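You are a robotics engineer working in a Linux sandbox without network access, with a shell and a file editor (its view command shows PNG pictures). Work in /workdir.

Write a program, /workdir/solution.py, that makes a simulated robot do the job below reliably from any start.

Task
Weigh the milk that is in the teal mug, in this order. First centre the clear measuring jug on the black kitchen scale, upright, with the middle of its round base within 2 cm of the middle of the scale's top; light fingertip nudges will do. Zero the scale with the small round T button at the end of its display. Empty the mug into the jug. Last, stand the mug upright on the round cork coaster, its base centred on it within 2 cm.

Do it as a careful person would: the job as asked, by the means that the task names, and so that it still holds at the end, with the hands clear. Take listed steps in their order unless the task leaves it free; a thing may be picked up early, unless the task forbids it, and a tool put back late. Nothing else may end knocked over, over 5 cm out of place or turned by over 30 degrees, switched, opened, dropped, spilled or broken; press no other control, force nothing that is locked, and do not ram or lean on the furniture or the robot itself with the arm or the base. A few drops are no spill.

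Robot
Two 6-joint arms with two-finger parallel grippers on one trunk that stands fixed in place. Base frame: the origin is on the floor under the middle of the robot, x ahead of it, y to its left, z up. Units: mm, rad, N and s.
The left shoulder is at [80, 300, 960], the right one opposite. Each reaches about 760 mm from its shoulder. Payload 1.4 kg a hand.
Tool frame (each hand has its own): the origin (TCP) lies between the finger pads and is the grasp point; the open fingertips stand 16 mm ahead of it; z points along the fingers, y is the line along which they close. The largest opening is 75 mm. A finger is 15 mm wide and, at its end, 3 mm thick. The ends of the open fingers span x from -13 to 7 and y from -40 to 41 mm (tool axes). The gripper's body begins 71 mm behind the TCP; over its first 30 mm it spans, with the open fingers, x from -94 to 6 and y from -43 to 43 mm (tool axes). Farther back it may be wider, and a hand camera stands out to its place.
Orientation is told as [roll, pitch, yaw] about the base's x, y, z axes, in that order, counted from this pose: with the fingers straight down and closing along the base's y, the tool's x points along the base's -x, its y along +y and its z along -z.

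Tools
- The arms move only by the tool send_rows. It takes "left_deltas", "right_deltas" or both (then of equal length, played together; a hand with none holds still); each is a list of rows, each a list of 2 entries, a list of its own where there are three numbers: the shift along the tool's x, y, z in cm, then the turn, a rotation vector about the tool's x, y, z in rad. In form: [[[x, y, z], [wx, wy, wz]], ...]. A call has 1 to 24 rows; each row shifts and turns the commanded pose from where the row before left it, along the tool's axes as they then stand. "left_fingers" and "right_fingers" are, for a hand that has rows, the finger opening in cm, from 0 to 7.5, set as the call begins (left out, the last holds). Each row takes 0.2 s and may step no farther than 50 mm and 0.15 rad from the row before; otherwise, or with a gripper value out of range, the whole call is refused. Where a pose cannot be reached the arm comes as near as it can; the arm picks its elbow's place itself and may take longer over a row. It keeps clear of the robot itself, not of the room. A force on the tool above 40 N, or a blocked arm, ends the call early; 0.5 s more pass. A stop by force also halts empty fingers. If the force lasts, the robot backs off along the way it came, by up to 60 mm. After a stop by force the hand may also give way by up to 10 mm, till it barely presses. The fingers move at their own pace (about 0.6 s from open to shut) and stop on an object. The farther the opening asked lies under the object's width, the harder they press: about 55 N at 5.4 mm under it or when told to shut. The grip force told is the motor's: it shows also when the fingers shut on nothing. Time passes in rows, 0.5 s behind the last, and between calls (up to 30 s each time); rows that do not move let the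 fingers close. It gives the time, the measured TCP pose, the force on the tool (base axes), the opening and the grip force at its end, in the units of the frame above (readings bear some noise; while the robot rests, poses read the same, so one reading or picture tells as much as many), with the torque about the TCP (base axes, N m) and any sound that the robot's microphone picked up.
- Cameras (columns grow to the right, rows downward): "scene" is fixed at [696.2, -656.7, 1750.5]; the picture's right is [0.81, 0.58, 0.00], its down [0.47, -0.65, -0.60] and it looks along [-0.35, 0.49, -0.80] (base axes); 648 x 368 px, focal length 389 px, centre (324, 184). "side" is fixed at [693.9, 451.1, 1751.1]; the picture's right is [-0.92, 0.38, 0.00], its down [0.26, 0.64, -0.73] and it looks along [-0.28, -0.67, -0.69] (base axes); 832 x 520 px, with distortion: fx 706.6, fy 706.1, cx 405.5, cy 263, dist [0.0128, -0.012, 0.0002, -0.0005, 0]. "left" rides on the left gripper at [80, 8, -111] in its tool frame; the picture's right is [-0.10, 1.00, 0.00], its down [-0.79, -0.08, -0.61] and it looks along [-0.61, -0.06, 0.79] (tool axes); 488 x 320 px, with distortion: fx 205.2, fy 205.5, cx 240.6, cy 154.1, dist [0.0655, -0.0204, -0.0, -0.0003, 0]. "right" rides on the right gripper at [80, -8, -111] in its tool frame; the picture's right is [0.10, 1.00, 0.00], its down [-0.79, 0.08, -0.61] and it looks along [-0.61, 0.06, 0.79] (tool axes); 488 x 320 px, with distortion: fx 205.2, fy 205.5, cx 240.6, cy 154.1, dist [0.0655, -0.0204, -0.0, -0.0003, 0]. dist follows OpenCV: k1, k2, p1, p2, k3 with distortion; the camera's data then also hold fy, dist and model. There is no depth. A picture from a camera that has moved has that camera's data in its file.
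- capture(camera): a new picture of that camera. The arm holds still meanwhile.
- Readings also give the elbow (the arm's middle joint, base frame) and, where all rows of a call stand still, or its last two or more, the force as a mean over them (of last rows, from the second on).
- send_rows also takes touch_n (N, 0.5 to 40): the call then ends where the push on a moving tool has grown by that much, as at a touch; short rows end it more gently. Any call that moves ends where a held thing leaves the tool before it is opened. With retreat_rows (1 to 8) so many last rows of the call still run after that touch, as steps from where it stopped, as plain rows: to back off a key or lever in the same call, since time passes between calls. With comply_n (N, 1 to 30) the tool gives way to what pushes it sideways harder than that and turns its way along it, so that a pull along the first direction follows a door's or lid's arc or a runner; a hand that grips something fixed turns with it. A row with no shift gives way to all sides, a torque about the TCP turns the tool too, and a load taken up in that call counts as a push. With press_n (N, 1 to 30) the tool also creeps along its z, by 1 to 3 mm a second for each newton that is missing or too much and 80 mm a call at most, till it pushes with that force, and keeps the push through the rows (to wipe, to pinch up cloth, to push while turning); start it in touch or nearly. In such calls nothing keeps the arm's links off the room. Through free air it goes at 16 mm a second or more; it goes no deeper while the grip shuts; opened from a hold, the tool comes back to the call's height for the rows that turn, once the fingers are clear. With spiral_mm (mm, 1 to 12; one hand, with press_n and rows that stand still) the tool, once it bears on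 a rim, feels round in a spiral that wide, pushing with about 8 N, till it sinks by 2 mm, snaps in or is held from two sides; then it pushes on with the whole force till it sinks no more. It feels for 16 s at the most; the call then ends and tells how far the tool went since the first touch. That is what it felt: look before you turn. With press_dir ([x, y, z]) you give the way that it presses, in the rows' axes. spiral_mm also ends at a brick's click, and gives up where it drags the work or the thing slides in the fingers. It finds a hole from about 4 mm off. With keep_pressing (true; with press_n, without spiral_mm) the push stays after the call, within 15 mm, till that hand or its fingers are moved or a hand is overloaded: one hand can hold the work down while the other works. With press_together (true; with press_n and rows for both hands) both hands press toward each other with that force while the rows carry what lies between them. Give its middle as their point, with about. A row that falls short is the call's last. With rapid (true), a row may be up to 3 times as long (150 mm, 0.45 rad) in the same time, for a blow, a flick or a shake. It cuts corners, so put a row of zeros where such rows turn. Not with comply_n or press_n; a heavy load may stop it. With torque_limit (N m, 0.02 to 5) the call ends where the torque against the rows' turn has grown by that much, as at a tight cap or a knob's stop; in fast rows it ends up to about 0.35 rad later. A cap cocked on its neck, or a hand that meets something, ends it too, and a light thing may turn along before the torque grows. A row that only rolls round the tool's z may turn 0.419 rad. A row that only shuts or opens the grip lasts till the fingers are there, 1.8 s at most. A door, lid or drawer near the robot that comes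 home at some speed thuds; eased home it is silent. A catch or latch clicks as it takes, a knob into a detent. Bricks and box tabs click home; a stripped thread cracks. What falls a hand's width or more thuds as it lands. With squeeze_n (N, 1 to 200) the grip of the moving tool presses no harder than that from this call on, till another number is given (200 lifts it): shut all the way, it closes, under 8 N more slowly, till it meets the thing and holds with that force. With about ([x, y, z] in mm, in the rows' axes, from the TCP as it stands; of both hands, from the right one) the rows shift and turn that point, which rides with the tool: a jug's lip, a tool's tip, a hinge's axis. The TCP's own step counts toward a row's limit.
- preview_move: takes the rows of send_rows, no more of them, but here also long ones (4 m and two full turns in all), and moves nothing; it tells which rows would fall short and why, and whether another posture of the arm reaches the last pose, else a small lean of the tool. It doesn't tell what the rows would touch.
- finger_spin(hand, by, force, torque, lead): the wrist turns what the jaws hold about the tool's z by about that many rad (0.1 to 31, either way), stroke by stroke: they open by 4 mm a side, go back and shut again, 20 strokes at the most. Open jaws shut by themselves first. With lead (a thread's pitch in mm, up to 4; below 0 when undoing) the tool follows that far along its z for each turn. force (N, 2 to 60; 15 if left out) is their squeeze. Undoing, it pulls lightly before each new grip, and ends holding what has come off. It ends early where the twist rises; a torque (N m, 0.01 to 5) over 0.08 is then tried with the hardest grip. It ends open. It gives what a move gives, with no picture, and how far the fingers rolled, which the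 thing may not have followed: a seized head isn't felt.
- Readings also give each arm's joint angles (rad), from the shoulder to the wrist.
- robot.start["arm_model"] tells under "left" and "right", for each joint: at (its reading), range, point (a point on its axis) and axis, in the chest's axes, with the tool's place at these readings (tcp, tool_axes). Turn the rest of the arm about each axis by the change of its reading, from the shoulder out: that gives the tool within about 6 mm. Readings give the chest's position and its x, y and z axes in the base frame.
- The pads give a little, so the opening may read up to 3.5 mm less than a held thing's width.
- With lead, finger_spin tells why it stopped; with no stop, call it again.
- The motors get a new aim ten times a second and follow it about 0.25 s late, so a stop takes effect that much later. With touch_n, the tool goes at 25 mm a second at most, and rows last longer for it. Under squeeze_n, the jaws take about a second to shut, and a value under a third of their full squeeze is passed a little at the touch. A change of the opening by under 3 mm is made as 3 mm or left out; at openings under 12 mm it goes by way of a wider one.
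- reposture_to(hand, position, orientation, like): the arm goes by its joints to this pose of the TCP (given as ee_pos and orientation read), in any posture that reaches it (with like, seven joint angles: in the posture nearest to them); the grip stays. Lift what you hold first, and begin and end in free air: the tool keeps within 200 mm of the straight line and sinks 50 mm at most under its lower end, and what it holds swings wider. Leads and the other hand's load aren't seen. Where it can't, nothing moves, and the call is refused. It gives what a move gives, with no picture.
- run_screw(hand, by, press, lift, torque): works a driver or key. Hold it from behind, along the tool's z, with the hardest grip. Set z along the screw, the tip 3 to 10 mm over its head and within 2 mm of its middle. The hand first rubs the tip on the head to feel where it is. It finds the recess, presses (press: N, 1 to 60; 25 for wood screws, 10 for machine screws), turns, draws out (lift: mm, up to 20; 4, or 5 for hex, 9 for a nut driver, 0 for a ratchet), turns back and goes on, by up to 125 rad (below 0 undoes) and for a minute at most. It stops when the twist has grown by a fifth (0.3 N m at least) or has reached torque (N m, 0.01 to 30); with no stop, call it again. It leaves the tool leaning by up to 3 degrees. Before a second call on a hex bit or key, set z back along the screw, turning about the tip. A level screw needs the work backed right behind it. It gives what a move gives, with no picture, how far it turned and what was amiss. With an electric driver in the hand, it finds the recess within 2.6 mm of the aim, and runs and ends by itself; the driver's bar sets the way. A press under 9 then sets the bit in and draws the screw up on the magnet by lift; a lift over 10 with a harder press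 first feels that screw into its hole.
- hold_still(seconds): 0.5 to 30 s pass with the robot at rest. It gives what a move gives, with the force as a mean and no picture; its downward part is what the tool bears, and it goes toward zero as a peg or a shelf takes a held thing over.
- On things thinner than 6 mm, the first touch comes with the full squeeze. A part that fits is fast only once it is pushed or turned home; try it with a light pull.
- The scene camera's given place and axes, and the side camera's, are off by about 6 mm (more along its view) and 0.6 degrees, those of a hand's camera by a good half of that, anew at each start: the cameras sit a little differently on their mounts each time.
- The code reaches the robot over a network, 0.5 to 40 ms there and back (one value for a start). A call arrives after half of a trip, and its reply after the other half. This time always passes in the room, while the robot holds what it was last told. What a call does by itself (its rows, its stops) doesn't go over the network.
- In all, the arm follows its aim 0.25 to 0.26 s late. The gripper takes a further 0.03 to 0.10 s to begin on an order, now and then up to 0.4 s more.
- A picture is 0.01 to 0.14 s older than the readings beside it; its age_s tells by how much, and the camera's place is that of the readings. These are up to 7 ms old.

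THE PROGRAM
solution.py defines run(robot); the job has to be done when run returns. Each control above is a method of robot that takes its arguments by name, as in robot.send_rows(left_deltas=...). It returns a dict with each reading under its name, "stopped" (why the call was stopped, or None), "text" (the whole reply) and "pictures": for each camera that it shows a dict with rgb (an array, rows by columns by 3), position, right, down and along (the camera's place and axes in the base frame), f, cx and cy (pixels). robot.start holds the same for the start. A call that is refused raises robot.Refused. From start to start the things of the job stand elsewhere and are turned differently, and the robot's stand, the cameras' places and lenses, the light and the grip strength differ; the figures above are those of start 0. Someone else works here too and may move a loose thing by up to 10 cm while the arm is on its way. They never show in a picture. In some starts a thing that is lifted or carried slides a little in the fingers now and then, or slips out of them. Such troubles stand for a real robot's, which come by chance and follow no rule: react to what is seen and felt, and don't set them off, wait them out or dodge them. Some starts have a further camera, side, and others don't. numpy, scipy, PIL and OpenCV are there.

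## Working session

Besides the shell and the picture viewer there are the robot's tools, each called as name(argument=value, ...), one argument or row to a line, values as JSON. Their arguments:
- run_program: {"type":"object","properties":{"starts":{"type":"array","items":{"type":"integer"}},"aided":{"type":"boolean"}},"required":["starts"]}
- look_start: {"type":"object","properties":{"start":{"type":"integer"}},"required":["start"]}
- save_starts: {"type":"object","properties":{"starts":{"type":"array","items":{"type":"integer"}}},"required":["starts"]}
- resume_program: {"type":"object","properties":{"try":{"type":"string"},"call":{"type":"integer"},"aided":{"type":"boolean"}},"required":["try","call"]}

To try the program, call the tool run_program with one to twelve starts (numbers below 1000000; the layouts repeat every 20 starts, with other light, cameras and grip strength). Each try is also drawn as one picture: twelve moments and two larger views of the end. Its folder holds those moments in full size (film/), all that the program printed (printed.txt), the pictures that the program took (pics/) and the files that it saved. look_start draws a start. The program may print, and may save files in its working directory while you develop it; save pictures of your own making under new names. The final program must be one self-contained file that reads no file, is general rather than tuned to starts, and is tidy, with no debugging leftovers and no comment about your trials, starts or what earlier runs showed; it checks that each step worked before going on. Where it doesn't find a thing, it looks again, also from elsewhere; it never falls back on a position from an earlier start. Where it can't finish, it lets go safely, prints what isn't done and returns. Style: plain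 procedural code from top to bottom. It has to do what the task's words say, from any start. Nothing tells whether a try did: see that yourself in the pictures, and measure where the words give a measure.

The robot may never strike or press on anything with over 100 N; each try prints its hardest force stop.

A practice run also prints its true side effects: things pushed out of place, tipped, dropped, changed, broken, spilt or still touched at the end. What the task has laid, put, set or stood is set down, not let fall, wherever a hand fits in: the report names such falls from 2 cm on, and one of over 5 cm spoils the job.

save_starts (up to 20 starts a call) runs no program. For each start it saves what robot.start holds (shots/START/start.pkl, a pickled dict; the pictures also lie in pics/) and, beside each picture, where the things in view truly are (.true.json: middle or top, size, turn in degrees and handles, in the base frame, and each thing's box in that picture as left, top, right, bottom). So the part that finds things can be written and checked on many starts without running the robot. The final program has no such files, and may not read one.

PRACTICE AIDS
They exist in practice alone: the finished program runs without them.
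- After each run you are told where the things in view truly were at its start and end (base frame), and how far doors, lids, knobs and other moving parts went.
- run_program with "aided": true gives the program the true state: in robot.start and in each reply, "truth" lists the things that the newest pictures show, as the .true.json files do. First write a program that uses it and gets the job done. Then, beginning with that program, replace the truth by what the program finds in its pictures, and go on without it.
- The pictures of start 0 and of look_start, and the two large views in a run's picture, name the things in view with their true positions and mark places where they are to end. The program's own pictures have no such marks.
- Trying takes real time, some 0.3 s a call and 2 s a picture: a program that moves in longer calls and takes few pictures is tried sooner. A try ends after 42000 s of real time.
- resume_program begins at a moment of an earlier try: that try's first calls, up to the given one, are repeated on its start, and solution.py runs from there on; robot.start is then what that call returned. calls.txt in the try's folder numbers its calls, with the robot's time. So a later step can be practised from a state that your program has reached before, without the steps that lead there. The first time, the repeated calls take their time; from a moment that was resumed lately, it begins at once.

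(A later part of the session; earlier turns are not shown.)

```bash
cd /workdir; ls; ls dev dev/parts; wc -l dev/parts/*; cat dev/lg.sh; cd dev; ./lg.sh 014_start30 | cut -c1-220
```

```text
crop.py
dev
mont.py
pics
runs
shots
solution.py
start0
tab.py
dev:
__pycache__
build.py
devlog.py
ds.py
ed.py
kin.py
lg.sh
lib.py
m1.py
m2.py
m3.py
parts
per.py
show.py
show2.py
t1.py
t10.py
t11.py
t12.py
t13.py
t14.py
t15.py
t16.py
t17.py
t18.py
t19.py
t2.py
t20.py
t21.py
t22.py
t23.py
t24.py
t25.py
t26.py
t27.py
t28.py
t29.py
t3.py
t30.py
t31.py
t32.py
t33.py
t34.py
t35.py
t36.py
t37.py
t38.py
t39.py
t4.py
t40.py
t41.py
t42.py
t43.py
t44.py
t45.py
t46.py
t47.py
t48.py
t49.py
t5.py
t50.py
t51.py
t52.py
t53.py
t54.py
t55.py
t56.py
t6.py
t7.py
t8.py
t9.py
vis.py

dev/parts:
a_geo.py
b_cam.py
c_find.py
c_jug.py
c_mug.py
d_move.py
e_look.py
f_steps.py
   91 dev/parts/a_geo.py
  140 dev/parts/b_cam.py
  124 dev/parts/c_find.py
   60 dev/parts/c_jug.py
  109 dev/parts/c_mug.py
  203 dev/parts/d_move.py
  195 dev/parts/e_look.py
  399 dev/parts/f_steps.py
 1321 total
#!/bin/bash
# brief log of a run
grep -v "shot\|miss\|travel 0 0\|^ *[0-9]* *[0-9.]* [lr] " /workdir/runs/$1/log.txt | sed 's/array//g; s/  */ /g' | cut -c1-140
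 see scale [651.1 6.4 -0.1 -3.1 0. -0. ] 0.93 -true [ 1.2 6.5 -3.2]
 see scale [648.2 -7. 0.3 0.2 0. 0. ] 0.89 -true [-1.8 -7. 0.2]
 see mug [ 700.3 -368.1 0. 0.1 -0. 0. ] 0.92 -true [ 0.3 10.4 0.1]
 see mug [ 699. -386.8 -0. 0.3 -0. -0. ] 0.93 -true [-1. -8.3 0.3]
 see coaster [ 524.1 -304.9 -0.1 0. -0. 0. ] 0.54 -true [ 1.1 12. 0. ]
 see coaster [ 520.2 -327.4 -0. 0.1 0. -0. ] 0.55 -true [ -2.8 -10.4 0.1]
 see scale [659.9 3.2 1. -5.1 0.2 2.8] 0.92 -true [ 1.3 3.8 -14.4]
 see jug [ 40. -48.2 18. ] 0.68 0.37 true (([ 38., -45.]), 90.0, 0) digits 3
## slide jug call 10
 fixed [650.9 6.5 0. -3.1 0. -0. ] 0.92
 fixed [647.9 -6.4 0.5 -0.1 -0. 0. ] 0.85
 see scale [660.5 -1.7 1. -4.3 1.1 1.4] 0.84 -true [ 7.5 0.7 -7.2]
 jug yaw 92.96 az 45 pitch 15.22
 see scale [659.8 3.1 1. -4.2 0.4 2.9] 0.92 -true [ 1.1 4.2 -13.9]
 see jug [ 40. -48.2 18. ] 0.63 0.28 true (([ 38., -45.]), 90.0, 0) digits 3
 see scale [659.7 3.7 0.9 -4.4 0.2 2.9] 0.92 -true [ 1. 4.3 -13.7]
 see jug [ 32.8 -59.2 18. ] 0.56 0.31 true (([ 31.9, -57.4]), 74.0, 0) digits 3
 see scale [659.5 3.9 0.9 -4.3 0.2 2.8] 0.93 -true [ 0.9 4.4 -13.5]
 see jug [ 1.2 -0.6 18. ] 0.45 0.1 true (([0.9, 0.6]), 74.0, 0) digits 3
 see scale [659.3 4. 0.8 -3.8 0.2 2.9] 0.94 -true [ 0.5 4.7 -13.3]
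 see jug [ 2.8 -1. 18. ] 0.55 0.32 true (([1.6, 0.7]), 73.0, 0) digits 3
## tare call 33
 see scale [658.8 -0.8 0.7 -3.1 0.3 1.1] 0.87 -true [ 6.3 -0.2 -5.9]
 !! None [('heard', 'click')]
 see scale [659.4 4. 1. -4.5 0.1 2.8] 0.94 -true [ 0.8 4.3 -13.5]
 heard click 1
## take mug call 40
 see mug [ 700.8 -378. 0. -3.7 -1.1 0.1] 0.85 -true [ 0.6 -2.2 -3.8]
 handle 91 0.59 expected None
 mug yaw 91.0 true (([ 700. , -378.5, 920. ]), 90.0, 0)
## turn mug call 42
 plan -40.0 -1 28 40.0
 see mug [ 698.5 -376.5 0. -2.2 -1.3 -0.2] 0.75 -true [-0.9 -1.1 -0. ]
 handle 90 0.57 expected 91.0
 mug yaw 90.0 true (([ 700. , -378.5, 920. ]), 90.0, 0)
 turned (([ 700. , -377.4, 919. ]), 128.0, 2)
## take mug call 56
 see mug [ 708.1 -377.7 -0. -1.5 -0.5 2.3] 0.77 -true [ 1.5 -0.6 -6.5]
 handle 124 0.55 expected 130.0
 mug yaw 124.0 true (([ 701. , -378.4, 920. ]), 128.0, 0)
## turn mug call 58
 plan -30.0 -1 28 20.0
 see mug [ 692.7 -375.4 -0. -0.5 1.3 -1.6] 0.6 -true [-4.7 6. 1. ]
 handle 0 0.0 expected 124.0
 handle side 0.9 0.8 127 0.52
 mug yaw 127.0 true (([ 701. , -378.4, 920. ]), 128.0, 0)
 turned (([ 695.5, -371.3, 918. ]), 148.0, 3)
## take mug call 69
 see mug [ 699.5 -370.4 -0. -4.1 -0.5 0.2] 0.77 -true [ 0.8 -0.7 -4.5]
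 handle 143 0.32 expected 147.0
 mug yaw 143.0 true (([ 698.2, -370.9, 920. ]), 146.0, 0)
 see mug [ 697.9 -371. -0. -0.1 -0.6 1.1] 0.77 -true [-1.8 -0.9 -1.2]
 handle 0 0.0 expected 143.0
 handle side 0.92 0.83 143 0.62
 mug yaw 143.0 true (([ 698.2, -370.9, 920. ]), 146.0, 0)
 at handle (([ 698.2, -370.9, 920. ]), 146.0, 0)
 lifted (([ 697.8, -370.5, 953. ]), 144.0, 1)
 hold [1.8 0.1 0. 0.1 0.6 1.1] 0.63 0.53 tcp [56. -0.1 55.3] pitch 31.09
 see scale [658.8 4.6 0.8 -4. 0.2 2.8] 0.94 -true [ 0.3 5.3 -13.3]
 see jug [ 0.8 0. 18. ] 0.51 0.27 true (([1.6, 0.7]), 73.0, 0) digits 1
## pour call 83
 over (([ 697.6, -370.7, 930. ]), 143.0, 1) (([ 523., -317., 920.]), 133.0, 0)
 on (([ 700.6, -370.7, 920. ]), 143.0, 1)
 left (([ 700.6, -369.7, 920. ]), 143.0, 0)
```

```bash
cd /workdir/dev/parts; cat a_geo.py b_cam.py d_move.py
```

```text
import cv2
import numpy as np
from scipy.spatial.transform import Rotation

# Sizes in mm. Each thing's own frame has its origin on the surface that it stands on.
COUNTER = 920.0
SCALE_HALF, SCALE_TOP, SCALE_CORNER, SCALE_SLAB = (110.0, 85.0), 18.0, 17.0, 5.0
DISPLAY, DISPLAY_HALF = (-88.0, 0.0), (12.5, 30.5)
BUTTON, BUTTON_R = np.array([-86.0, -55.0, 21.0]), 8.5
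JUG_BASE_R, JUG_RIM_R, JUG_H = 47.5, 58.2, 145.0
JUG_HANDLE = np.array([[61, 133], [78, 133], [91, 127], [95.5, 113], [95, 50], [93.5, 32]], float)
MUG_R, MUG_H = 39.0, 95.0
MUG_HANDLE = np.array([[41, 80], [55, 80], [65, 76], [70.5, 65], [70.5, 43], [67, 32], [59, 26], [41, 20.5]], float)
COASTER_R, COASTER_H = 48.0, 7.0
# Upright cylinders that the hands keep clear of: the thing, its part, the part's bearing from the
# handle and its distance from the middle, then the radius and the height.
POSTS = [("jug", None, 0, 0, 63, JUG_H), ("jug", "jug handle", 0, 87, 14, 138), ("jug", "spout", 180, 58, 14, JUG_H),
         ("mug", None, 0, 0, 42, MUG_H), ("mug", "mug handle", 0, 63, 14, 85), ("left hand", None, 0, 0, 95, 400)]
TIP = np.array([4.0, 0.0, 16.0])  # the fingertips in the tool frame
FINGER = [[-59, 4, -39], [-11.6, -1, 1.2], [3.4, 0, 15], [5.4, 2.7, 14.3], [7.4, 6.4, -15.8], [7.4, 14, -34], [7.4, 22, -54]]
WRIST = 200.0  # from the wrist to the TCP
FINGERS_DOWN = np.diag([-1.0, 1.0, -1.0])
HANDS = {"left": 1, "right": -1}
GRASP_PITCH = 30
# Pouring: the mug's tilt, and how far its lip is then before the jug's middle and above its rim.
POUR = [(30, 30, 100), (45, 10, 72), (60, 0, 54), (75, -5, 36), (90, -5, 24), (112, -5, 22)]
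UP = np.array([0.0, 0.0, 1.0])

# Weights of red, green and blue that tell one surface from another.
LIGHT, WARM, WOOD, TEAL, HAZE = np.array([[1, 1, 1], [4.5, 0, -1.5], [6, 0, -6.6], [-3, 3, 0], [-0.75, 0, 3]]) / 3

state = {}


class Failed(Exception):
    """A step that cannot be done."""


class Stopped(Failed):
    """A move that the robot ended early."""


# ---------------------------------------------------------------- geometry

def rotation(vector):
    return Rotation.from_rotvec(np.asarray(vector, float)).as_matrix()


def rotation_vector(matrix):
    return Rotation.from_matrix(matrix).as_rotvec()


def about_z(degrees):
    return rotation(UP * np.radians(degrees))


def level(degrees):
    """The level unit vector(s) at this azimuth."""
    a = np.radians(degrees)
    return np.stack([np.cos(a), np.sin(a), 0 * a], -1)


def azimuth(vector):
    return np.degrees(np.arctan2(vector[..., 1], vector[..., 0]))


def wrap(degrees):
    return (degrees + 180) % 360 - 180


def aim(az, pitch, roll=0):
    """Tool axes for fingers that point along az, pitch degrees below level."""
    return about_z(az) @ rotation([0, np.radians(pitch - 90), 0]) @ FINGERS_DOWN @ about_z(roll)


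def segments(corners, step, closed=False):
    """Cuts a polyline into short pieces, as an array of pairs of ends."""
    corners = np.asarray(corners, float)
    if closed:
        corners = np.vstack([corners, corners[:1]])
    pieces = []
    for a, b in zip(corners, corners[1:]):
        points = np.linspace(a, b, max(1, round(np.linalg.norm(b - a) / step)) + 1)
        pieces.append(np.stack([points[:-1], points[1:]], 1))
    return np.vstack(pieces)


def arc(centre, radius, count, first=0, last=360):
    points = np.asarray(centre, float) + radius * level(np.linspace(first, last, count + 1))
    return np.stack([points[:-1], points[1:]], 1)


# ---------------------------------------------------------------- pictures

def project(view, points):
    local = (points - view["position"]) @ view["axes"].T
    depth = np.maximum(local[..., 2], 1.0)
    x, y = local[..., 0] / depth, local[..., 1] / depth
    k1, k2, p1, p2, k3 = view["dist"]
    r = np.minimum(x * x + y * y, 3.0)
    gain = 1 + r * (k1 + r * (k2 + r * k3))
    u = x * gain + 2 * p1 * x * y + p2 * (r + 2 * x * x)
    v = y * gain + 2 * p2 * x * y + p1 * (r + 2 * y * y)
    return np.stack([u, v], -1) * view["focal"] + view["centre"]


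def sample(image, pixels):
    """The image's values at these pixels; zero outside it."""
    flat = np.clip(pixels, -9, 9999).astype(np.float32).reshape(-1, 2)
    rows = np.pad(flat, ((0, -len(flat) % 1024), (0, 0))).reshape(-1, 1024, 2)
    values = cv2.remap(image, rows, None, cv2.INTER_LINEAR).reshape((-1,) + image.shape[2:])
    return values[:len(flat)].reshape(pixels.shape[:-1] + image.shape[2:])


def make_view(picture):
    """A picture with its lens model and the colour measures that the finders use."""
    rgb = cv2.GaussianBlur(np.asarray(picture["rgb"], np.float32), (0, 0), 0.7)
    rgb *= 130 / np.percentile(rgb, 65)
    red, green, blue = rgb.transpose(2, 0, 1)
    wood = (red - blue) / (red + blue + 20)
    return {
        "position": np.array(picture["position"], float),
        "axes": np.array([picture["right"], picture["down"], picture["along"]], float),
        "focal": np.array([picture["f"], picture.get("fy", picture["f"])], float),
        "centre": np.array([picture["cx"], picture["cy"]], float),
        "dist": np.array(picture.get("dist", np.zeros(5)), float),
        "colour": rgb,
        "light": rgb.mean(2),
        "wood": wood,
        "woodiness": np.percentile(wood, 80),
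        "teal": np.clip((np.minimum(green, 1.5 * blue) - red) / (green + red + 16) / 0.08 - 0.6, 0, 1),
        "free": np.ones(red.shape, np.float32),
    }


def colour_step(view, spots, reach):
    """The change of colour across these pixels, and whether the hand leaves both sides in sight."""
    clear = np.minimum(sample(view["free"], spots + reach), sample(view["free"], spots - reach)) > 0.9
    return sample(view["colour"], spots + reach) - sample(view["colour"], spots - reach), clear


def step_size(step, tint):
    """How much of a colour step goes the way of the tint; with no tint, any change counts."""
    return np.sqrt((step ** 2).mean(-1)) if tint is None else np.maximum((step * tint).sum(-1), 0)


def piece_frames(view, pieces):
    """Each piece's middle in the picture, its extent, and the unit normal toward its right side."""
    ends = project(view, pieces)
    along = ends[..., 1, :] - ends[..., 0, :]
    return ends.mean(-2), along, along[..., ::-1] * [-1, 1] / (np.linalg.norm(along, axis=-1, keepdims=True) + 1e-6)


def edge_votes(view, pieces, tint, contrast, half=1.5):
    """From 0 to 1, how well each piece lies on an edge with more of the tint on its right."""
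    middle, _, normal = piece_frames(view, pieces)
    step, clear = colour_step(view, middle, half * normal)
    size = step_size(step, tint)
    return clear * size / (size + contrast)


def lattice(*ranges):
    return np.stack(np.meshgrid(*ranges, indexing="ij"), -1).reshape(-1, len(ranges))


def fit_edges(view, outline, guess, prior, spread, tint, contrast, reaches):
    """Refines the parameters of outline(parameters) until it lies on the picture's edges.

    Returns them, and for each piece whether it found an edge.
    """
    x, spread = np.array(guess, float), np.array(spread, float)
    tint = None if tint is None else np.reshape(tint, (-1, 1, 3))
    for reach in reaches:
        offsets = np.arange(-2 * reach, 2 * reach + 0.1, 0.5)
        middle, along, normal = piece_frames(view, outline(x))
        spots = middle[:, None] + offsets[:, None] * normal[:, None]
        step, clear = colour_step(view, spots + np.multiply.outer([-0.33, 0, 0.33], along[:, None]), normal[:, None])
        size = step_size(step.mean(0), tint) * clear[1]
        peaks = (size >= np.roll(size, 1, 1)) & (size >= np.roll(size, -1, 1))
        strength = peaks * size ** 2 / (size ** 2 + contrast ** 2)
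        nudged = [project(view, outline(x + 0.01 * d)).mean(1) for d in np.diag(spread)]
        slope = np.stack([((m - middle) * normal).sum(1) / 0.01 for m in nudged], 1)
        move = np.zeros(len(x))
        for width in np.geomspace(reach, max(0.8, reach / 4), 8):
            weight = strength * np.exp(-0.5 * ((offsets - (slope @ move)[:, None]) / width) ** 2)
            total = weight.sum(1)
            trust = total / (total + 0.25) / max(1.0, width)
            target = weight @ offsets / (total + 1e-9)
            move = np.linalg.solve((slope.T * trust) @ slope + np.eye(len(x)),
                                   slope.T @ (trust * target) + (prior - x) / spread)
        x = x + move * spread
    return x, total > 0.3


def finger_outline(gap):
    """Both fingers' silhouettes in the tool frame, as the hand's camera sees them."""
    pieces = []
    for side in (1, -1):
        edge = np.array(FINGER) + [0, gap / 2, 0]
        pieces.append(segments((edge * [1, side, 1])[::side], 3.5))
    return np.vstack(pieces)


def gripper_mask(view, gap):
    """Zero for the pixels that the hand itself covers; the view is in the tool frame."""
    free = np.ones_like(view["free"])
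    solids = [[[x, y, z] for x in (-94, 12) for y in (-62, 62) for z in (-100, -69)]]
    for side in (1, -1):
        finger = np.array(FINGER[2:] + [[-94, 0, -71], [7, 23, -68], [7, 0, -68]]) + [0, gap / 2, 0]
        solids.append(finger * [1, side, 1])
    for solid in solids:
        edges = np.vstack([np.linspace(a, b, 6) for a in np.array(solid, float) for b in np.array(solid, float)])
        hull = cv2.convexHull(np.clip(project(view, edges), -2000, 2000).astype(np.int32))
        cv2.fillConvexPoly(free, hull, 0)
    return cv2.erode(free, np.ones((5, 5)))


def reframe(view, origin, axes):
    """The same view, told in the frame that has this origin and these axes."""
    return dict(view, position=(view["position"] - origin) @ axes, axes=view["axes"] @ axes)


def mount_error(view, gap):
    """Where the camera truly sits, from where it sees the fingers; the view is in the tool frame."""
    fingers = finger_outline(gap)
    shifts = lattice(*[np.arange(-10, 10.1, 1.25)] * 3)
    votes = edge_votes(view, fingers - shifts[:, None, None], -WARM, 40, 2).mean(1)
    guess = shifts[np.argmax(votes - 0.0003 * (shifts ** 2).sum(1))]
    shift, found = fit_edges(view, lambda x: fingers - x, guess, np.zeros(3), [4, 4, 4], -WARM, 25, (3, 2))
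    return shift, found.mean()



# ---------------------------------------------------------------- the arms
# A hand's pose is (place, axes): the TCP and the tool's axes as columns, in the base frame.

def act(control, **arguments):
    reply = getattr(state["robot"], control)(**arguments)
    state["reading"].update(reply)
    dev_reply(control, arguments, reply)  #DEV
    return reply


def tool(hand):
    reading = state["reading"]
    axes = Rotation.from_euler("xyz", reading[hand + "_orientation"]).as_matrix() @ FINGERS_DOWN
    return np.array(reading[hand + "_ee_pos"], float), axes


def gap_of(hand):
    return state["reading"][hand + "_finger_gap"]


def arm_model(start, hand):
    """The six joints that move, with the tool's pose at their readings."""
    model, joints = start["arm_model"][hand], [0, 1, 3, 4, 5, 6]
    chest = np.array(start["chest position"])
    axis = np.array(model["axis"], float)[joints]
    return {"at": np.array(model["at"])[joints], "range": np.array(model["range"])[joints].T,
            "point": np.array(model["point"])[joints] + chest, "axis": axis / np.linalg.norm(axis, axis=1)[:, None],
            "tcp": np.array(model["tcp"]) + chest, "axes": rotation(rotation_vector(np.array(model["tool_axes"]).T))}


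def joint_room(hand, poses):
    """The least room (rad) that the joints have to their limits along these poses; below 0 if one is out of reach."""
    model, angles, room = state["arm"][hand], np.array([0, 0.5, 1.4, 0.3, 1.57, 0]), 9.0
    low, high = model["range"]
    for place, axes in poses:
        for _ in range(40):
            turn, shift, points, directions = np.eye(3), np.zeros(3), [], []
            for point, axis, own in zip(model["point"], model["axis"], rotation(model["axis"] * (angles - model["at"])[:, None])):
                points.append(turn @ point + shift)
                directions.append(turn @ axis)
                turn, shift = turn @ own, points[-1] - turn @ own @ point
            tcp = turn @ model["tcp"] + shift
            error = np.r_[place - tcp, 200 * rotation_vector(axes @ (turn @ model["axes"]).T)]
            if np.linalg.norm(error) < 0.5:
                break
            slope = np.vstack([np.cross(directions, tcp - points).T, 200 * np.transpose(directions)])
            change = np.linalg.solve(slope.T @ slope + 25 * np.eye(6), slope.T @ error)
            angles = np.clip(angles + change * min(1, 0.4 / np.abs(change).max()), low, high)
        else:
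            return -1.0
        room = min(room, (angles - low).min(), (high - angles).min(), angles[2] - 0.25)
    return room


def shifted(pose, shift):
    return pose[0] + shift, pose[1]


def between(start, way, step, turn):
    """Poses from the start through the way, at most step mm and turn rad apart."""
    (place, axes), poses = start, []
    for goal, goal_axes in way:
        twist = rotation_vector(axes.T @ goal_axes)
        count = int(max(np.linalg.norm(goal - place) / step, np.linalg.norm(twist) / turn)) + 1
        poses += [(place + (goal - place) * s, axes @ rotation(twist * s)) for s in np.arange(1, count + 1) / count]
        place, axes = goal, goal_axes
    return poses


def move(hand, way, step=35, turn=0.13, fingers=None):
    """Commands these poses in turn; returns whether all were within reach."""
    poses = [state["command"][hand]] + between(state["command"][hand], way, step, turn)
    rows = [[((b - a) @ axes / 10).tolist(), rotation_vector(axes.T @ next_axes).tolist()]
            for (a, axes), (b, next_axes) in zip(poses, poses[1:])]
    options = {} if fingers is None else {hand + "_fingers": fingers / 10}
    for first in range(0, len(rows), 24):
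        reply = act("send_rows", **{hand + "_deltas": rows[first:first + 24]}, **options)
        dev_move(hand, way)  #DEV
        state["heard"] += str(reply.get("heard", ""))
        if reply["stopped"]:
            state["command"][hand] = tool(hand)
            raise Stopped(f"the {hand} arm was stopped: {reply['stopped']}")
        if any("out of reach" in key for key in reply):
            state["command"][hand] = led([tool(hand)], sag_of(hand))[0]
            return False
    state["command"][hand] = poses[-1]
    return True


def sag_of(hand):
    return state["sag"] if hand == "right" and state["held"] else np.zeros(6)


def led(way, sag):
    """The commands that bring a sagging arm to these poses.

    The sag is a shift of the wrist and a turn about it, told from the fingers' azimuth and in mm at the TCP.
    """
    poses = []
    for place, axes in way:
        turned = rotation(about_z(azimuth(axes[:, 2])) @ sag[3:] / WRIST) @ axes
        poses.append((place + sag[:3] + WRIST * (turned - axes)[:, 2], turned))
    return poses


def go(hand, way, within=3.0, **options):
    """Moves along the way, then makes up for what the soft joints leave to go; a load's sag is kept in mind."""
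    goal, goal_axes = way[-1]
    sag = sag_of(hand)
    limit = 55 if sag.any() else 12
    for _ in range(4):
        reached, way = move(hand, led(way, sag), **options), way[-1:]
        place, axes = tool(hand)
        skew = WRIST * rotation_vector(goal_axes @ axes.T) @ about_z(azimuth(goal_axes[:, 2]))
        log("      miss", goal - place, skew, "sag", sag) if limit > 12 else 0  #DEV
        if max(np.linalg.norm(goal - place), 0.6 * np.linalg.norm(skew)) < within:
            break
        if reached:
            sag[:] = np.clip(sag + np.r_[goal - place - WRIST * (goal_axes - axes)[:, 2], skew], -limit, limit)


def grip(hand, opening, squeeze=200):
    """Sets the fingers and waits for them; returns the opening that they came to."""
    act("send_rows", **{hand + "_deltas": [[[0, 0, 0], [0, 0, 0]]] * 2, hand + "_fingers": opening / 10}, squeeze_n=squeeze)
    dev_move(hand, [tool(hand)])  #DEV
    return gap_of(hand)


def fingertip_pose(thing, point, az, pitch, roll=0):
    """The hand's pose with the fingertips at this point, counted from a thing's origin along the level axes."""
    axes = thing["tilt"] @ aim(az, pitch, roll)
    return thing["origin"] + thing["tilt"] @ point - axes @ TIP, axes


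def hand_points(gap):
    """Points on the fingers, the gripper's body, the camera and the wrist, in the tool frame."""
    finger = np.vstack([np.linspace(TIP, root, 7) for root in ([7, 0, -70], [7, 23, -70], [-94, 0, -70])]) + [0, gap / 2, 0]
    return np.vstack([finger, finger * [1, -1, 1],
                      lattice(np.linspace(-94, 8, 5), np.linspace(-52, 52, 5), [-101, -71]),
                      lattice([62, 98], [-24, 0, 24], [-129, -93]),
                      lattice([-85, -44, -5], [-38, 0, 38], [-260, -200, -140])])


def mug_points():
    """Points on the mug and its handle, in its own frame."""
    wall = np.vstack([arc(UP * z, MUG_R, 14)[:, 0] for z in np.linspace(0, MUG_H, 5)])
    return np.vstack([wall, MUG_HANDLE[:, :1] * [1.07, 0, 0] + MUG_HANDLE[:, 1:] * UP])


def clearance(hand, poses, gap, ignore=()):
    """The least distance between the hand, with what it holds, and the counter and the things known to be on it."""
    own = hand_points(gap)
    if hand == "left":
        ignore = [*ignore, "left hand"]
    elif state["held"]:
        own = np.vstack([own, mug_points() @ state["held"][1].T + state["held"][0]])
    points = np.vstack([own @ axes.T + place for place, axes in poses])
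    things, beyond = state["things"], []
    for name, part, side, reach, radius, height in POSTS:
        if name in things and (part or name) not in ignore and (not part or things[name]["yaw"] is not None):
            local = points - things[name]["origin"] - (reach * level(things[name]["yaw"] + side) if part else 0)
            beyond.append((np.hypot(local[:, 0], local[:, 1]) - radius, local[:, 2] - height))
    if "counter" not in ignore:
        beyond.append((-np.inf, points[:, 2] - COUNTER))
    if "scale" in things and "scale" not in ignore:
        local = (points - things["scale"]["origin"]) @ about_z(things["scale"]["yaw"])
        beyond.append(((np.abs(local[:, :2]) - SCALE_HALF).max(1), local[:, 2] - SCALE_TOP))
    return min(np.where((aside > 0) & (above > 0), np.hypot(aside, above), np.maximum(aside, above)).min()
               for aside, above in beyond)


def possible(hand, poses, gap, margin=12, ignore=()):
    return clearance(hand, poses, gap, ignore) > margin and joint_room(hand, led(poses, sag_of(hand))) > 0.06


def travel(hand, goal, gap=None, within=8.0, step=35):
    """Takes the hand to a pose through free air: straight if that is clear, else drawn back and over the things."""
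    start, width = tool(hand), max(gap or 0, gap_of(hand))
    margin = min(25, clearance(hand, [start, goal], width) - 2)
    shoulder = state["arm"][hand]["point"][0]
    for back, up in ((0, 0), (0, 40), (60, 0), (60, 30), (60, 70), (130, 0), (130, 40), (130, 110)):
        way = [shifted(pose, up * UP - back * level(azimuth(pose[0] - shoulder))) for pose in (start, goal) if back or up] + [goal]
        if (clearance(hand, between(start, way, 15, 0.1), width) > margin
                and joint_room(hand, led(between(start, way, 90, 0.5), sag_of(hand))) > 0.02):
            log("   travel", back, up)  #DEV
            return go(hand, way, within, step=step, fingers=gap)
    raise Failed(f"there is no free way for the {hand} hand")


def look(camera):
    """A new view from this camera. A hand's camera is placed by where it sees the open fingers."""
    view = make_view(act("capture", camera=camera)["pictures"][camera])
    if camera not in HANDS:
        return dict(view, pivot=view["position"], slack=(1, 0.02))
    place, axes = tool(camera)
    own = reframe(view, place, axes)
    if gap_of(camera) > 70:
        state["mount"][camera] = max(state["mount"][camera], mount_error(own, gap_of(camera)), key=lambda fit: fit[1])
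    shift = state["mount"][camera][0]
    free = gripper_mask(dict(own, position=own["position"] + shift), gap_of(camera))
    return dict(view, position=view["position"] + axes @ shift, free=free, pivot=place, slack=(7, 3.5))
```

```bash
cd /workdir/dev/parts; cat f_steps.py
```

```text
# ---------------------------------------------------------------- the steps

def rim_pinch(thing, radius, height, az, side, pitch, roll=0):
    """The hand's pose with one finger inside a rim and one outside, to the left (side 1) or right of its middle."""
    ahead = min(20, 10 / np.tan(np.radians(pitch)))
    return fingertip_pose(thing, radius * level(az + 90 * side) + ahead * level(az) + (height - 20) * UP, az, pitch, roll)


def leave_rim(az):
    """Takes the open fingers up out of a rim and back."""
    above = shifted(tool("right"), 48 * UP)
    go("right", [above], within=8, step=20)
    move("right", [shifted(above, -100 * level(az))])


def slide_jug(spot):
    """Pinches the jug's rim and slides it to the scale's middle, while the left hand's camera watches."""
    tag("slide jug")  #DEV
    yaw = jug_yaw(spot)
    scale = inspect("right", "scale", lambda thing: scale_viewpoint("right", thing))
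    jug = state["things"]["jug"]
    jug.update(origin=scale["origin"] + axes_of(scale) @ spot, tilt=scale["tilt"], yaw=yaw)
    options = []
    for rank, (az, side) in enumerate((az, side) for az in (45, 55, 35, 20, 5, -10) for side in (1, -1)):
        for pitch in (45, 38, 32, 27, 23, 19, 15):
            pinch = rim_pinch(jug, JUG_RIM_R, JUG_H, az, side, pitch, -4 * side)
            if joint_room("right", [shifted(pinch, 50 * UP), pinch]) > 0.06:
                apart = np.abs(wrap(az + 80 * side - yaw))
                options.append((min(apart, 195 - apart, 30) - rank + pitch / 5, az, pinch))
                break
    if not options:
        raise Failed("the jug is out of reach")
    _, az, pinch = max(options, key=lambda option: option[0])
    log("   jug yaw", yaw, "az", az, "pitch", np.degrees(np.arcsin(-pinch[1][2, 2])))  #DEV
    travel("right", shifted(pinch, 48 * UP - 90 * level(az)), 52)
    go("right", [shifted(pinch, 45 * UP)])
    if np.linalg.norm(watch_jug(spot, 110) - spot) < 14:
        go("right", [pinch], step=15)
        if grip("right", 0, 25) > 1:
            spot = watch_jug(spot, 25)
            for lift in (3, 0, 0):
                shift = -about_z(scale["yaw"]) @ (spot * [1, 1, 0])
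                if np.linalg.norm(shift) < 4:
                    break
                go("right", [shifted(tool("right"), shift + lift * UP)], step=9)
                spot = watch_jug((0, 0), 20 + np.linalg.norm(shift) / 2)
        grip("right", 45)
        leave_rim(az)
    else:
        move("right", [shifted(tool("right"), -100 * level(az))])
    travel("right", scale_viewpoint("right", scale), 75)


def centre_jug():
    for allowed in (9, 10, 11, 13, 15):
        spot = watch_jug()
        if np.linalg.norm(spot[:2]) < allowed:
            return
        slide_jug(spot)
    raise Failed("the jug does not come to the middle of the scale")


def jug_is_off():
    return np.linalg.norm(watch_jug()[:2]) > 15


def zero_scale():
    for aside in ((-3, 0), (-11, 0), (-3, -9), (-3, 9), (5, 0)):
        tag("tare")  #DEV
        scale = inspect("right", "scale", lambda thing: scale_viewpoint("right", thing))
        button = about_z(scale["yaw"]) @ (BUTTON + [*aside, 0])
        way = first_possible("right", ([fingertip_pose(scale, button + rise * UP, scale["yaw"] + az, pitch) for rise in (22, 0)]
                                       for pitch in (44, 38, 50) for az in (20, 5, 35, -10)), 0, 4, ["scale", "left hand"])
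        if way is None:
            raise Failed("the T button is out of reach")
        above, on = way
        travel("right", above, 0, within=4)
        state["heard"] = ""
        for push in (4, 12, 22, 36):
            if "click" not in state["heard"]:
                move("right", led([shifted(on, -7 * UP)], push * np.array([-0.2, 0, -0.52, 0, 0.66, 0])), step=7)
        move("right", [shifted(above, 15 * UP)], step=15)
        travel("right", scale_viewpoint("right", scale), 75)
        digits = digits_shown(watch_scale())
        log("   heard", state["heard"], digits)  #DEV
        if digits == 1 or (digits == 0 and "click" in state["heard"]):
            return
    raise Failed("the display does not go to zero")


def handle_grasp(mug, yaw, pitch):
    """The hand's pose with the mug's handle between the fingers, their tips close to its wall."""
    return fingertip_pose(mug, (MUG_R + 7) * level(yaw) + 44 * UP, yaw + 180, pitch)


def backed(pose, distance, rise):
    """The pose drawn back level from where its fingers point, and raised."""
    return shifted(pose, rise * UP - distance * level(azimuth(pose[1][:, 2])))


def plan_turn(mug):
    """The rim pinch and the angle by which the right hand can best turn the handle toward its shoulder."""
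    need = wrap(bearing_of(mug) + 180 - mug["yaw"])
    sense, options = np.sign(need), []
    for side in (-1, 1):
        for pitch in (42, 35, 28):
            for first in sense * np.arange(-40, 11, 10):
                turns = sense * np.arange(0, min(abs(need) + 5, 41 - sense * first), 10)
                pinches = [rim_pinch(mug, MUG_R - 2.5, MUG_H, first + turn, side, pitch) for turn in turns]
                angle, room = 0, clearance("right", pinches[:1], 36, ["mug"])
                for turn, pinch in zip(turns, pinches):
                    if not possible("right", [shifted(pinch, 48 * UP), pinch], 36, 18, ["mug", "mug handle"]):
                        break
                    angle = turn
                if angle and room > 3:
                    merit = abs(angle) + pitch / 4 - abs(first + angle / 2) / 10 + 2.5 * min(room, 18)
                    options.append((merit, first, side, pitch, angle))
                    if room > 18:
                        break
    if not options:
        raise Failed("the mug cannot be turned so that its handle is within reach")
    return max(options)[1:]


def see_mug(viewpoint):
    """The mug with its yaw, seen from the right hand."""
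    expected = state["things"].get("mug", {}).get("yaw")
    mug = inspect("right", "mug", viewpoint)
    mug["yaw"] = mug_yaw(mug, expected)
    log("   mug yaw", mug["yaw"], "true", true("mug"))  #DEV
    return mug


def mug_viewpoint(mug, preferred=()):
    """A free pose before the mug, from a preferred direction or else from about the shoulder's."""
    upright, azimuths = dict(mug, tilt=np.eye(3)), [*preferred, *(bearing_of(mug) + np.array([0, -15, 15, -30]))]
    poses = first_possible("right", ([fingertip_pose(upright, (MUG_H + 22) * UP - back * level(az), az, pitch)]
                                     for az in azimuths for back in (115, 95) for pitch in (42, 35, 50, 28)), 75, 15)
    return poses and poses[0]


def turn_mug(mug):
    """Pinches the mug's rim and turns it on the spot."""
    tag("turn mug")  #DEV
    az, side, pitch, angle = plan_turn(mug)
    log("   plan", az, side, pitch, angle)  #DEV
    before = mug
    mug = see_mug(lambda thing: mug_viewpoint(thing, (az, az / 2)))
    if np.linalg.norm((mug["origin"] - before["origin"])[:2]) > 30 or abs(wrap(mug["yaw"] - before["yaw"])) > 25:
        return
    way = [rim_pinch(mug, MUG_R - 2.5, MUG_H, az + turn, side, pitch) for turn in np.linspace(0, angle, 9)]
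    above = shifted(way[0], 45 * UP)
    go("right", [backed(above, 80, 5), above], fingers=36)
    go("right", [way[0]], step=15)
    if grip("right", 0, 25) > 1:
        move("right", [shifted(pose, 5 * UP) for pose in way[1:]], turn=0.07)
        mug["yaw"] += angle
    log("   turned", true("mug"))  #DEV
    grip("right", 36)
    leave_rim(az + angle)


def take_mug():
    """Turns the mug till its handle is within reach, and lifts it by the handle."""
    for _ in range(8):
        if state["held"]:
            return
        tag("take mug")  #DEV
        mug = see_mug(mug_viewpoint)
        grasp = handle_grasp(mug, mug["yaw"], GRASP_PITCH)
        if not possible("right", [backed(grasp, 70, 25), grasp, shifted(grasp, 60 * UP)], 50, 12, ["mug", "mug handle", "counter"]):
            turn_mug(mug)
            continue
        yaw = mug["yaw"]
        mug = see_mug(lambda thing: backed(handle_grasp(dict(thing, tilt=np.eye(3)), yaw, GRASP_PITCH), 70, 25))
        if abs(wrap(mug["yaw"] - yaw)) > 20:
            continue
        grasp = handle_grasp(mug, mug["yaw"], GRASP_PITCH)
        go("right", [backed(grasp, 45, 4)], fingers=50)
        go("right", [grasp], step=15)
        log("   at handle", true("mug"))  #DEV
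        if 3 < grip("right", 0) < 25:
            state["held"] = (mug["origin"] - grasp[0]) @ grasp[1], grasp[1].T @ axes_of(mug)
            state["sag"], state["home"] = np.array([0.0, 0, 6, 0, -12, 0]), state["things"].pop("mug")
            go("right", [shifted(grasp, 40 * UP)], within=8, step=12)
            log("   lifted", true("mug"))  #DEV
            check_hold()
        else:
            grip("right", 50)
            move("right", [backed(tool("right"), 70, 10)])
    raise Failed("the mug cannot be taken by its handle")


def holding(origin, axes):
    """The hand's pose that gives the held mug this origin and these axes."""
    own = axes @ state["held"][1].T
    return origin - own @ state["held"][0], own


def pour_way(jug, az, lip):
    """The hand's poses as the mug comes over the jug and tips over its lip, so many degrees left of the fingers' way."""
    facing, rim, upright = level(az + lip), jug + JUG_H * UP, about_z(az + 180)
    way = [holding(rim + 25 * UP - 100 * level(az) - 50 * facing, upright)]
    for tilt, back, above in POUR:
        axes = rotation(np.cross(UP, facing) * np.radians(tilt)) @ upright
        way.append(holding(rim + above * UP - back * facing - axes @ (MUG_R * level(180 + lip) + MUG_H * UP), axes))
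    return way


def plan_pour(jug):
    """The way of pouring that leaves the joints the most room."""
    options = []
    for lip in (60, 75, 90, 105):
        for az in range(-10, 71, 10):
            way = pour_way(jug, az, lip)
            there, back = between(way[0], way, 50, 0.3), between(way[-1], way[-2:2:-1] + way[:1], 50, 0.3)
            if clearance("right", there + back, 10) > 3:
                room = joint_room("right", led(there, 1.25 * state["sag"]) + led(back, 0.7 * state["sag"]))
                options.append((min(room, 0.25) - abs(lip - 85) / 500 - abs(az - 35) / 1000, room, az, lip))
    if not options or max(options)[1] < 0.03:
        raise Failed("the jug is out of reach for pouring")
    log("   pour", np.array(max(options)) * [100, 100, 1, 1])  #DEV
    return max(options)[2:]


def pour():
    """Tips the held mug over the jug, waits for it to drain, and brings it back upright."""
    tag("pour")  #DEV
    jug = state["things"]["jug"]
    az, lip = plan_pour(jug["origin"])
    travel("right", pour_way(jug["origin"], az, lip)[0], step=20)
    check_hold()
    go("right", pour_way(jug["origin"], az, lip)[1:2], within=8, step=15, turn=0.07)
    error = reading_error()
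    watch_jug()
    way = pour_way(jug["origin"] - error, az, lip)
    log("   error", error), dev_lip(lip)  #DEV
    go("right", way[2:3], within=5, step=12, turn=0.05)
    dev_lip(lip)  #DEV
    move("right", [led([pose], share * state["sag"])[0] for pose, share in zip(way[3:], (1, 0.85, 0.65, 0.6))], step=15, turn=0.05)
    dev_lip(lip)  #DEV
    state["sag"] *= 0.6
    act("hold_still", seconds=3)
    state["emptied"] = True
    look(state["fixed"][0]), dev_lip(lip)  #DEV
    go("right", way[-2:2:-1] + way[:1], within=10, step=20, turn=0.11)


def empty_mug():
    if not state["emptied"]:
        take_mug()
        if jug_is_off():
            put_back()
            centre_jug()
            zero_scale()
            take_mug()
        pour()
    if digits_shown(watch_scale()) == 1:
        raise Failed("the scale shows no milk in the jug")


def upright(thing, az, rise):
    """The hand's pose that holds the mug upright over a thing."""
    return holding(thing["origin"] + thing["tilt"] @ (rise * UP), thing["tilt"] @ about_z(az + 180))


def standing_azimuth(thing):
    """A direction from which the hand can stand the mug on a thing."""
    for az in bearing_of(thing) + np.array([0, 15, -15, 30, -30, 45]):
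        if possible("right", [upright(thing, az, rise) for rise in (50, COASTER_H)], 10, 12, ["counter"]):
            return az
    raise Failed("the place for the mug is out of reach")


def set_down(thing, height):
    """Stands the mug on a thing of this height, lets go and draws back."""
    az = azimuth(tool("right")[1][:, 2])
    if held_mug()[0][2] > thing["origin"][2] + height + 12:
        go("right", [upright(thing, az, height + 18)], within=4, step=15)
    log("   over", true("mug"), true("coaster"))  #DEV
    on = upright(thing, az, height - 2)
    move("right", led([shifted(on, -8 * UP)], state["sag"]) + [on], step=6)
    if np.linalg.norm(tool("right")[0] - on[0]) > 12:
        state["command"]["right"] = tool("right")
        move("right", [on], step=6)
    log("   on", true("mug"))  #DEV
    state["held"] = None
    state["things"]["mug"] = dict(thing, yaw=az + 180)
    grip("right", 50)
    move("right", [backed(on, 50, 6), backed(on, 80, 45)], step=20)
    log("   left", true("mug"))  #DEV


def put_back():
    """Stands the held mug where it was taken from."""
    home = state["home"]
    if np.linalg.norm((held_mug()[0] - home["origin"])[:2]) > 30:
        travel("right", upright(home, standing_azimuth(home), 40), step=20)
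    set_down(home, 0)


def coaster_viewpoint(coaster):
    """A pose from which the hand's camera sees the coaster beside the held mug."""
    coaster, az = dict(coaster, tilt=np.eye(3)), bearing_of(coaster)
    poses = first_possible("right", ([fingertip_pose(coaster, 130 * UP - 95 * level(az) + aside * level(az + 90), az, pitch)]
                                     for aside in (105, 75, -75, 0) for pitch in (50, 44)), 10, 25)
    return poses and poses[0]


def stand_mug():
    for allowed in (13, 15, 17):
        take_mug()
        tag("stand")  #DEV
        check_hold()
        coaster = inspect("right", "coaster", coaster_viewpoint, None)
        az = standing_azimuth(coaster)
        travel("right", fingertip_pose(coaster, 104 * UP - 76 * level(az), az, 39), within=5)
        check_hold()
        set_down(recognise("coaster", look("right"), coaster["origin"], 24) or coaster, COASTER_H)
        mug = inspect("right", "mug", lambda thing: mug_viewpoint(thing, [az]))
        mug["yaw"] = az + 180
        offset, votes = coaster_under(reframe(mug["view"], mug["origin"], mug["tilt"]))
        log("   coaster under", offset, votes, true("mug") and true("coaster")[0] - true("mug")[0])  #DEV
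        if votes > 0.36 and np.linalg.norm(offset[:2]) < allowed:
            return move("right", [backed(tool("right"), 50, 25)])
    raise Failed("the mug does not come to the middle of the coaster")


def keep_jug_centred():
    if jug_is_off():
        centre_jug()


def let_go():
    """Frees the right hand: it stands the mug back where it still holds it, and else opens and lifts clear."""
    az = azimuth(tool("right")[1][:, 2])
    if state["held"] and gap_of("right") < 3:
        state["things"]["mug"] = {"origin": held_mug()[0] * [1, 1, 0] + COUNTER * UP, "tilt": np.eye(3), "yaw": az + 180}
        state["held"] = None
    if state["held"]:
        put_back()
    else:
        grip("right", np.clip(gap_of("right"), 40, 75))
        leave_rim(az)


def carry_out(step):
    """Runs a step, and runs it anew where a move is stopped or the mug slips."""
    for attempt in range(6):
        try:
            if attempt:
                let_go()
            return step()
        except Stopped as trouble:
            print(f"Trying again: {trouble}.")
    raise Failed("the arm keeps being stopped")


def raise_hands():
    """Brings hands that start low up above the counter's level, short of its edge."""
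    for hand in HANDS:
        place, axes = tool(hand)
        if place[2] < COUNTER + 80:
            x = min(place[0], 310)
            move(hand, [(np.array([x, place[1], z]), axes) for z in (place[2], COUNTER + 110)])


def begin(robot):
    start = robot.start
    state.update(robot=robot, reading=dict(start), held=None, emptied=False, heard="", things={},
                 fixed=[camera for camera in ("side", "scene") if camera in start["pictures"]],
                 mount={hand: (np.zeros(3), 0) for hand in HANDS}, arm={hand: arm_model(start, hand) for hand in HANDS})
    state["command"] = {hand: tool(hand) for hand in HANDS}
    dev_begin(robot)  #DEV


def survey():
    raise_hands()
    for hand, name in (("left", "scale"), ("right", "mug"), ("right", "coaster")):
        locate(hand, name)


def run(robot):
    begin(robot)
    steps = [("find the things", survey), ("centre the jug on the scale", centre_jug), ("zero the scale", zero_scale),
             ("empty the mug into the jug", empty_mug), ("stand the mug on the coaster", stand_mug),
             ("check that the jug is still centred", keep_jug_centred)]
    try:
        while steps:
            carry_out(steps[0][1])
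            del steps[0]
    except (Failed, robot.Refused) as trouble:
        print(f"Not done: {'; '.join(name for name, _ in steps)} ({trouble}).")
        try:
            let_go()
        except (Failed, robot.Refused) as trouble:
            print(f"The right hand stays where it is: {trouble}.")
```

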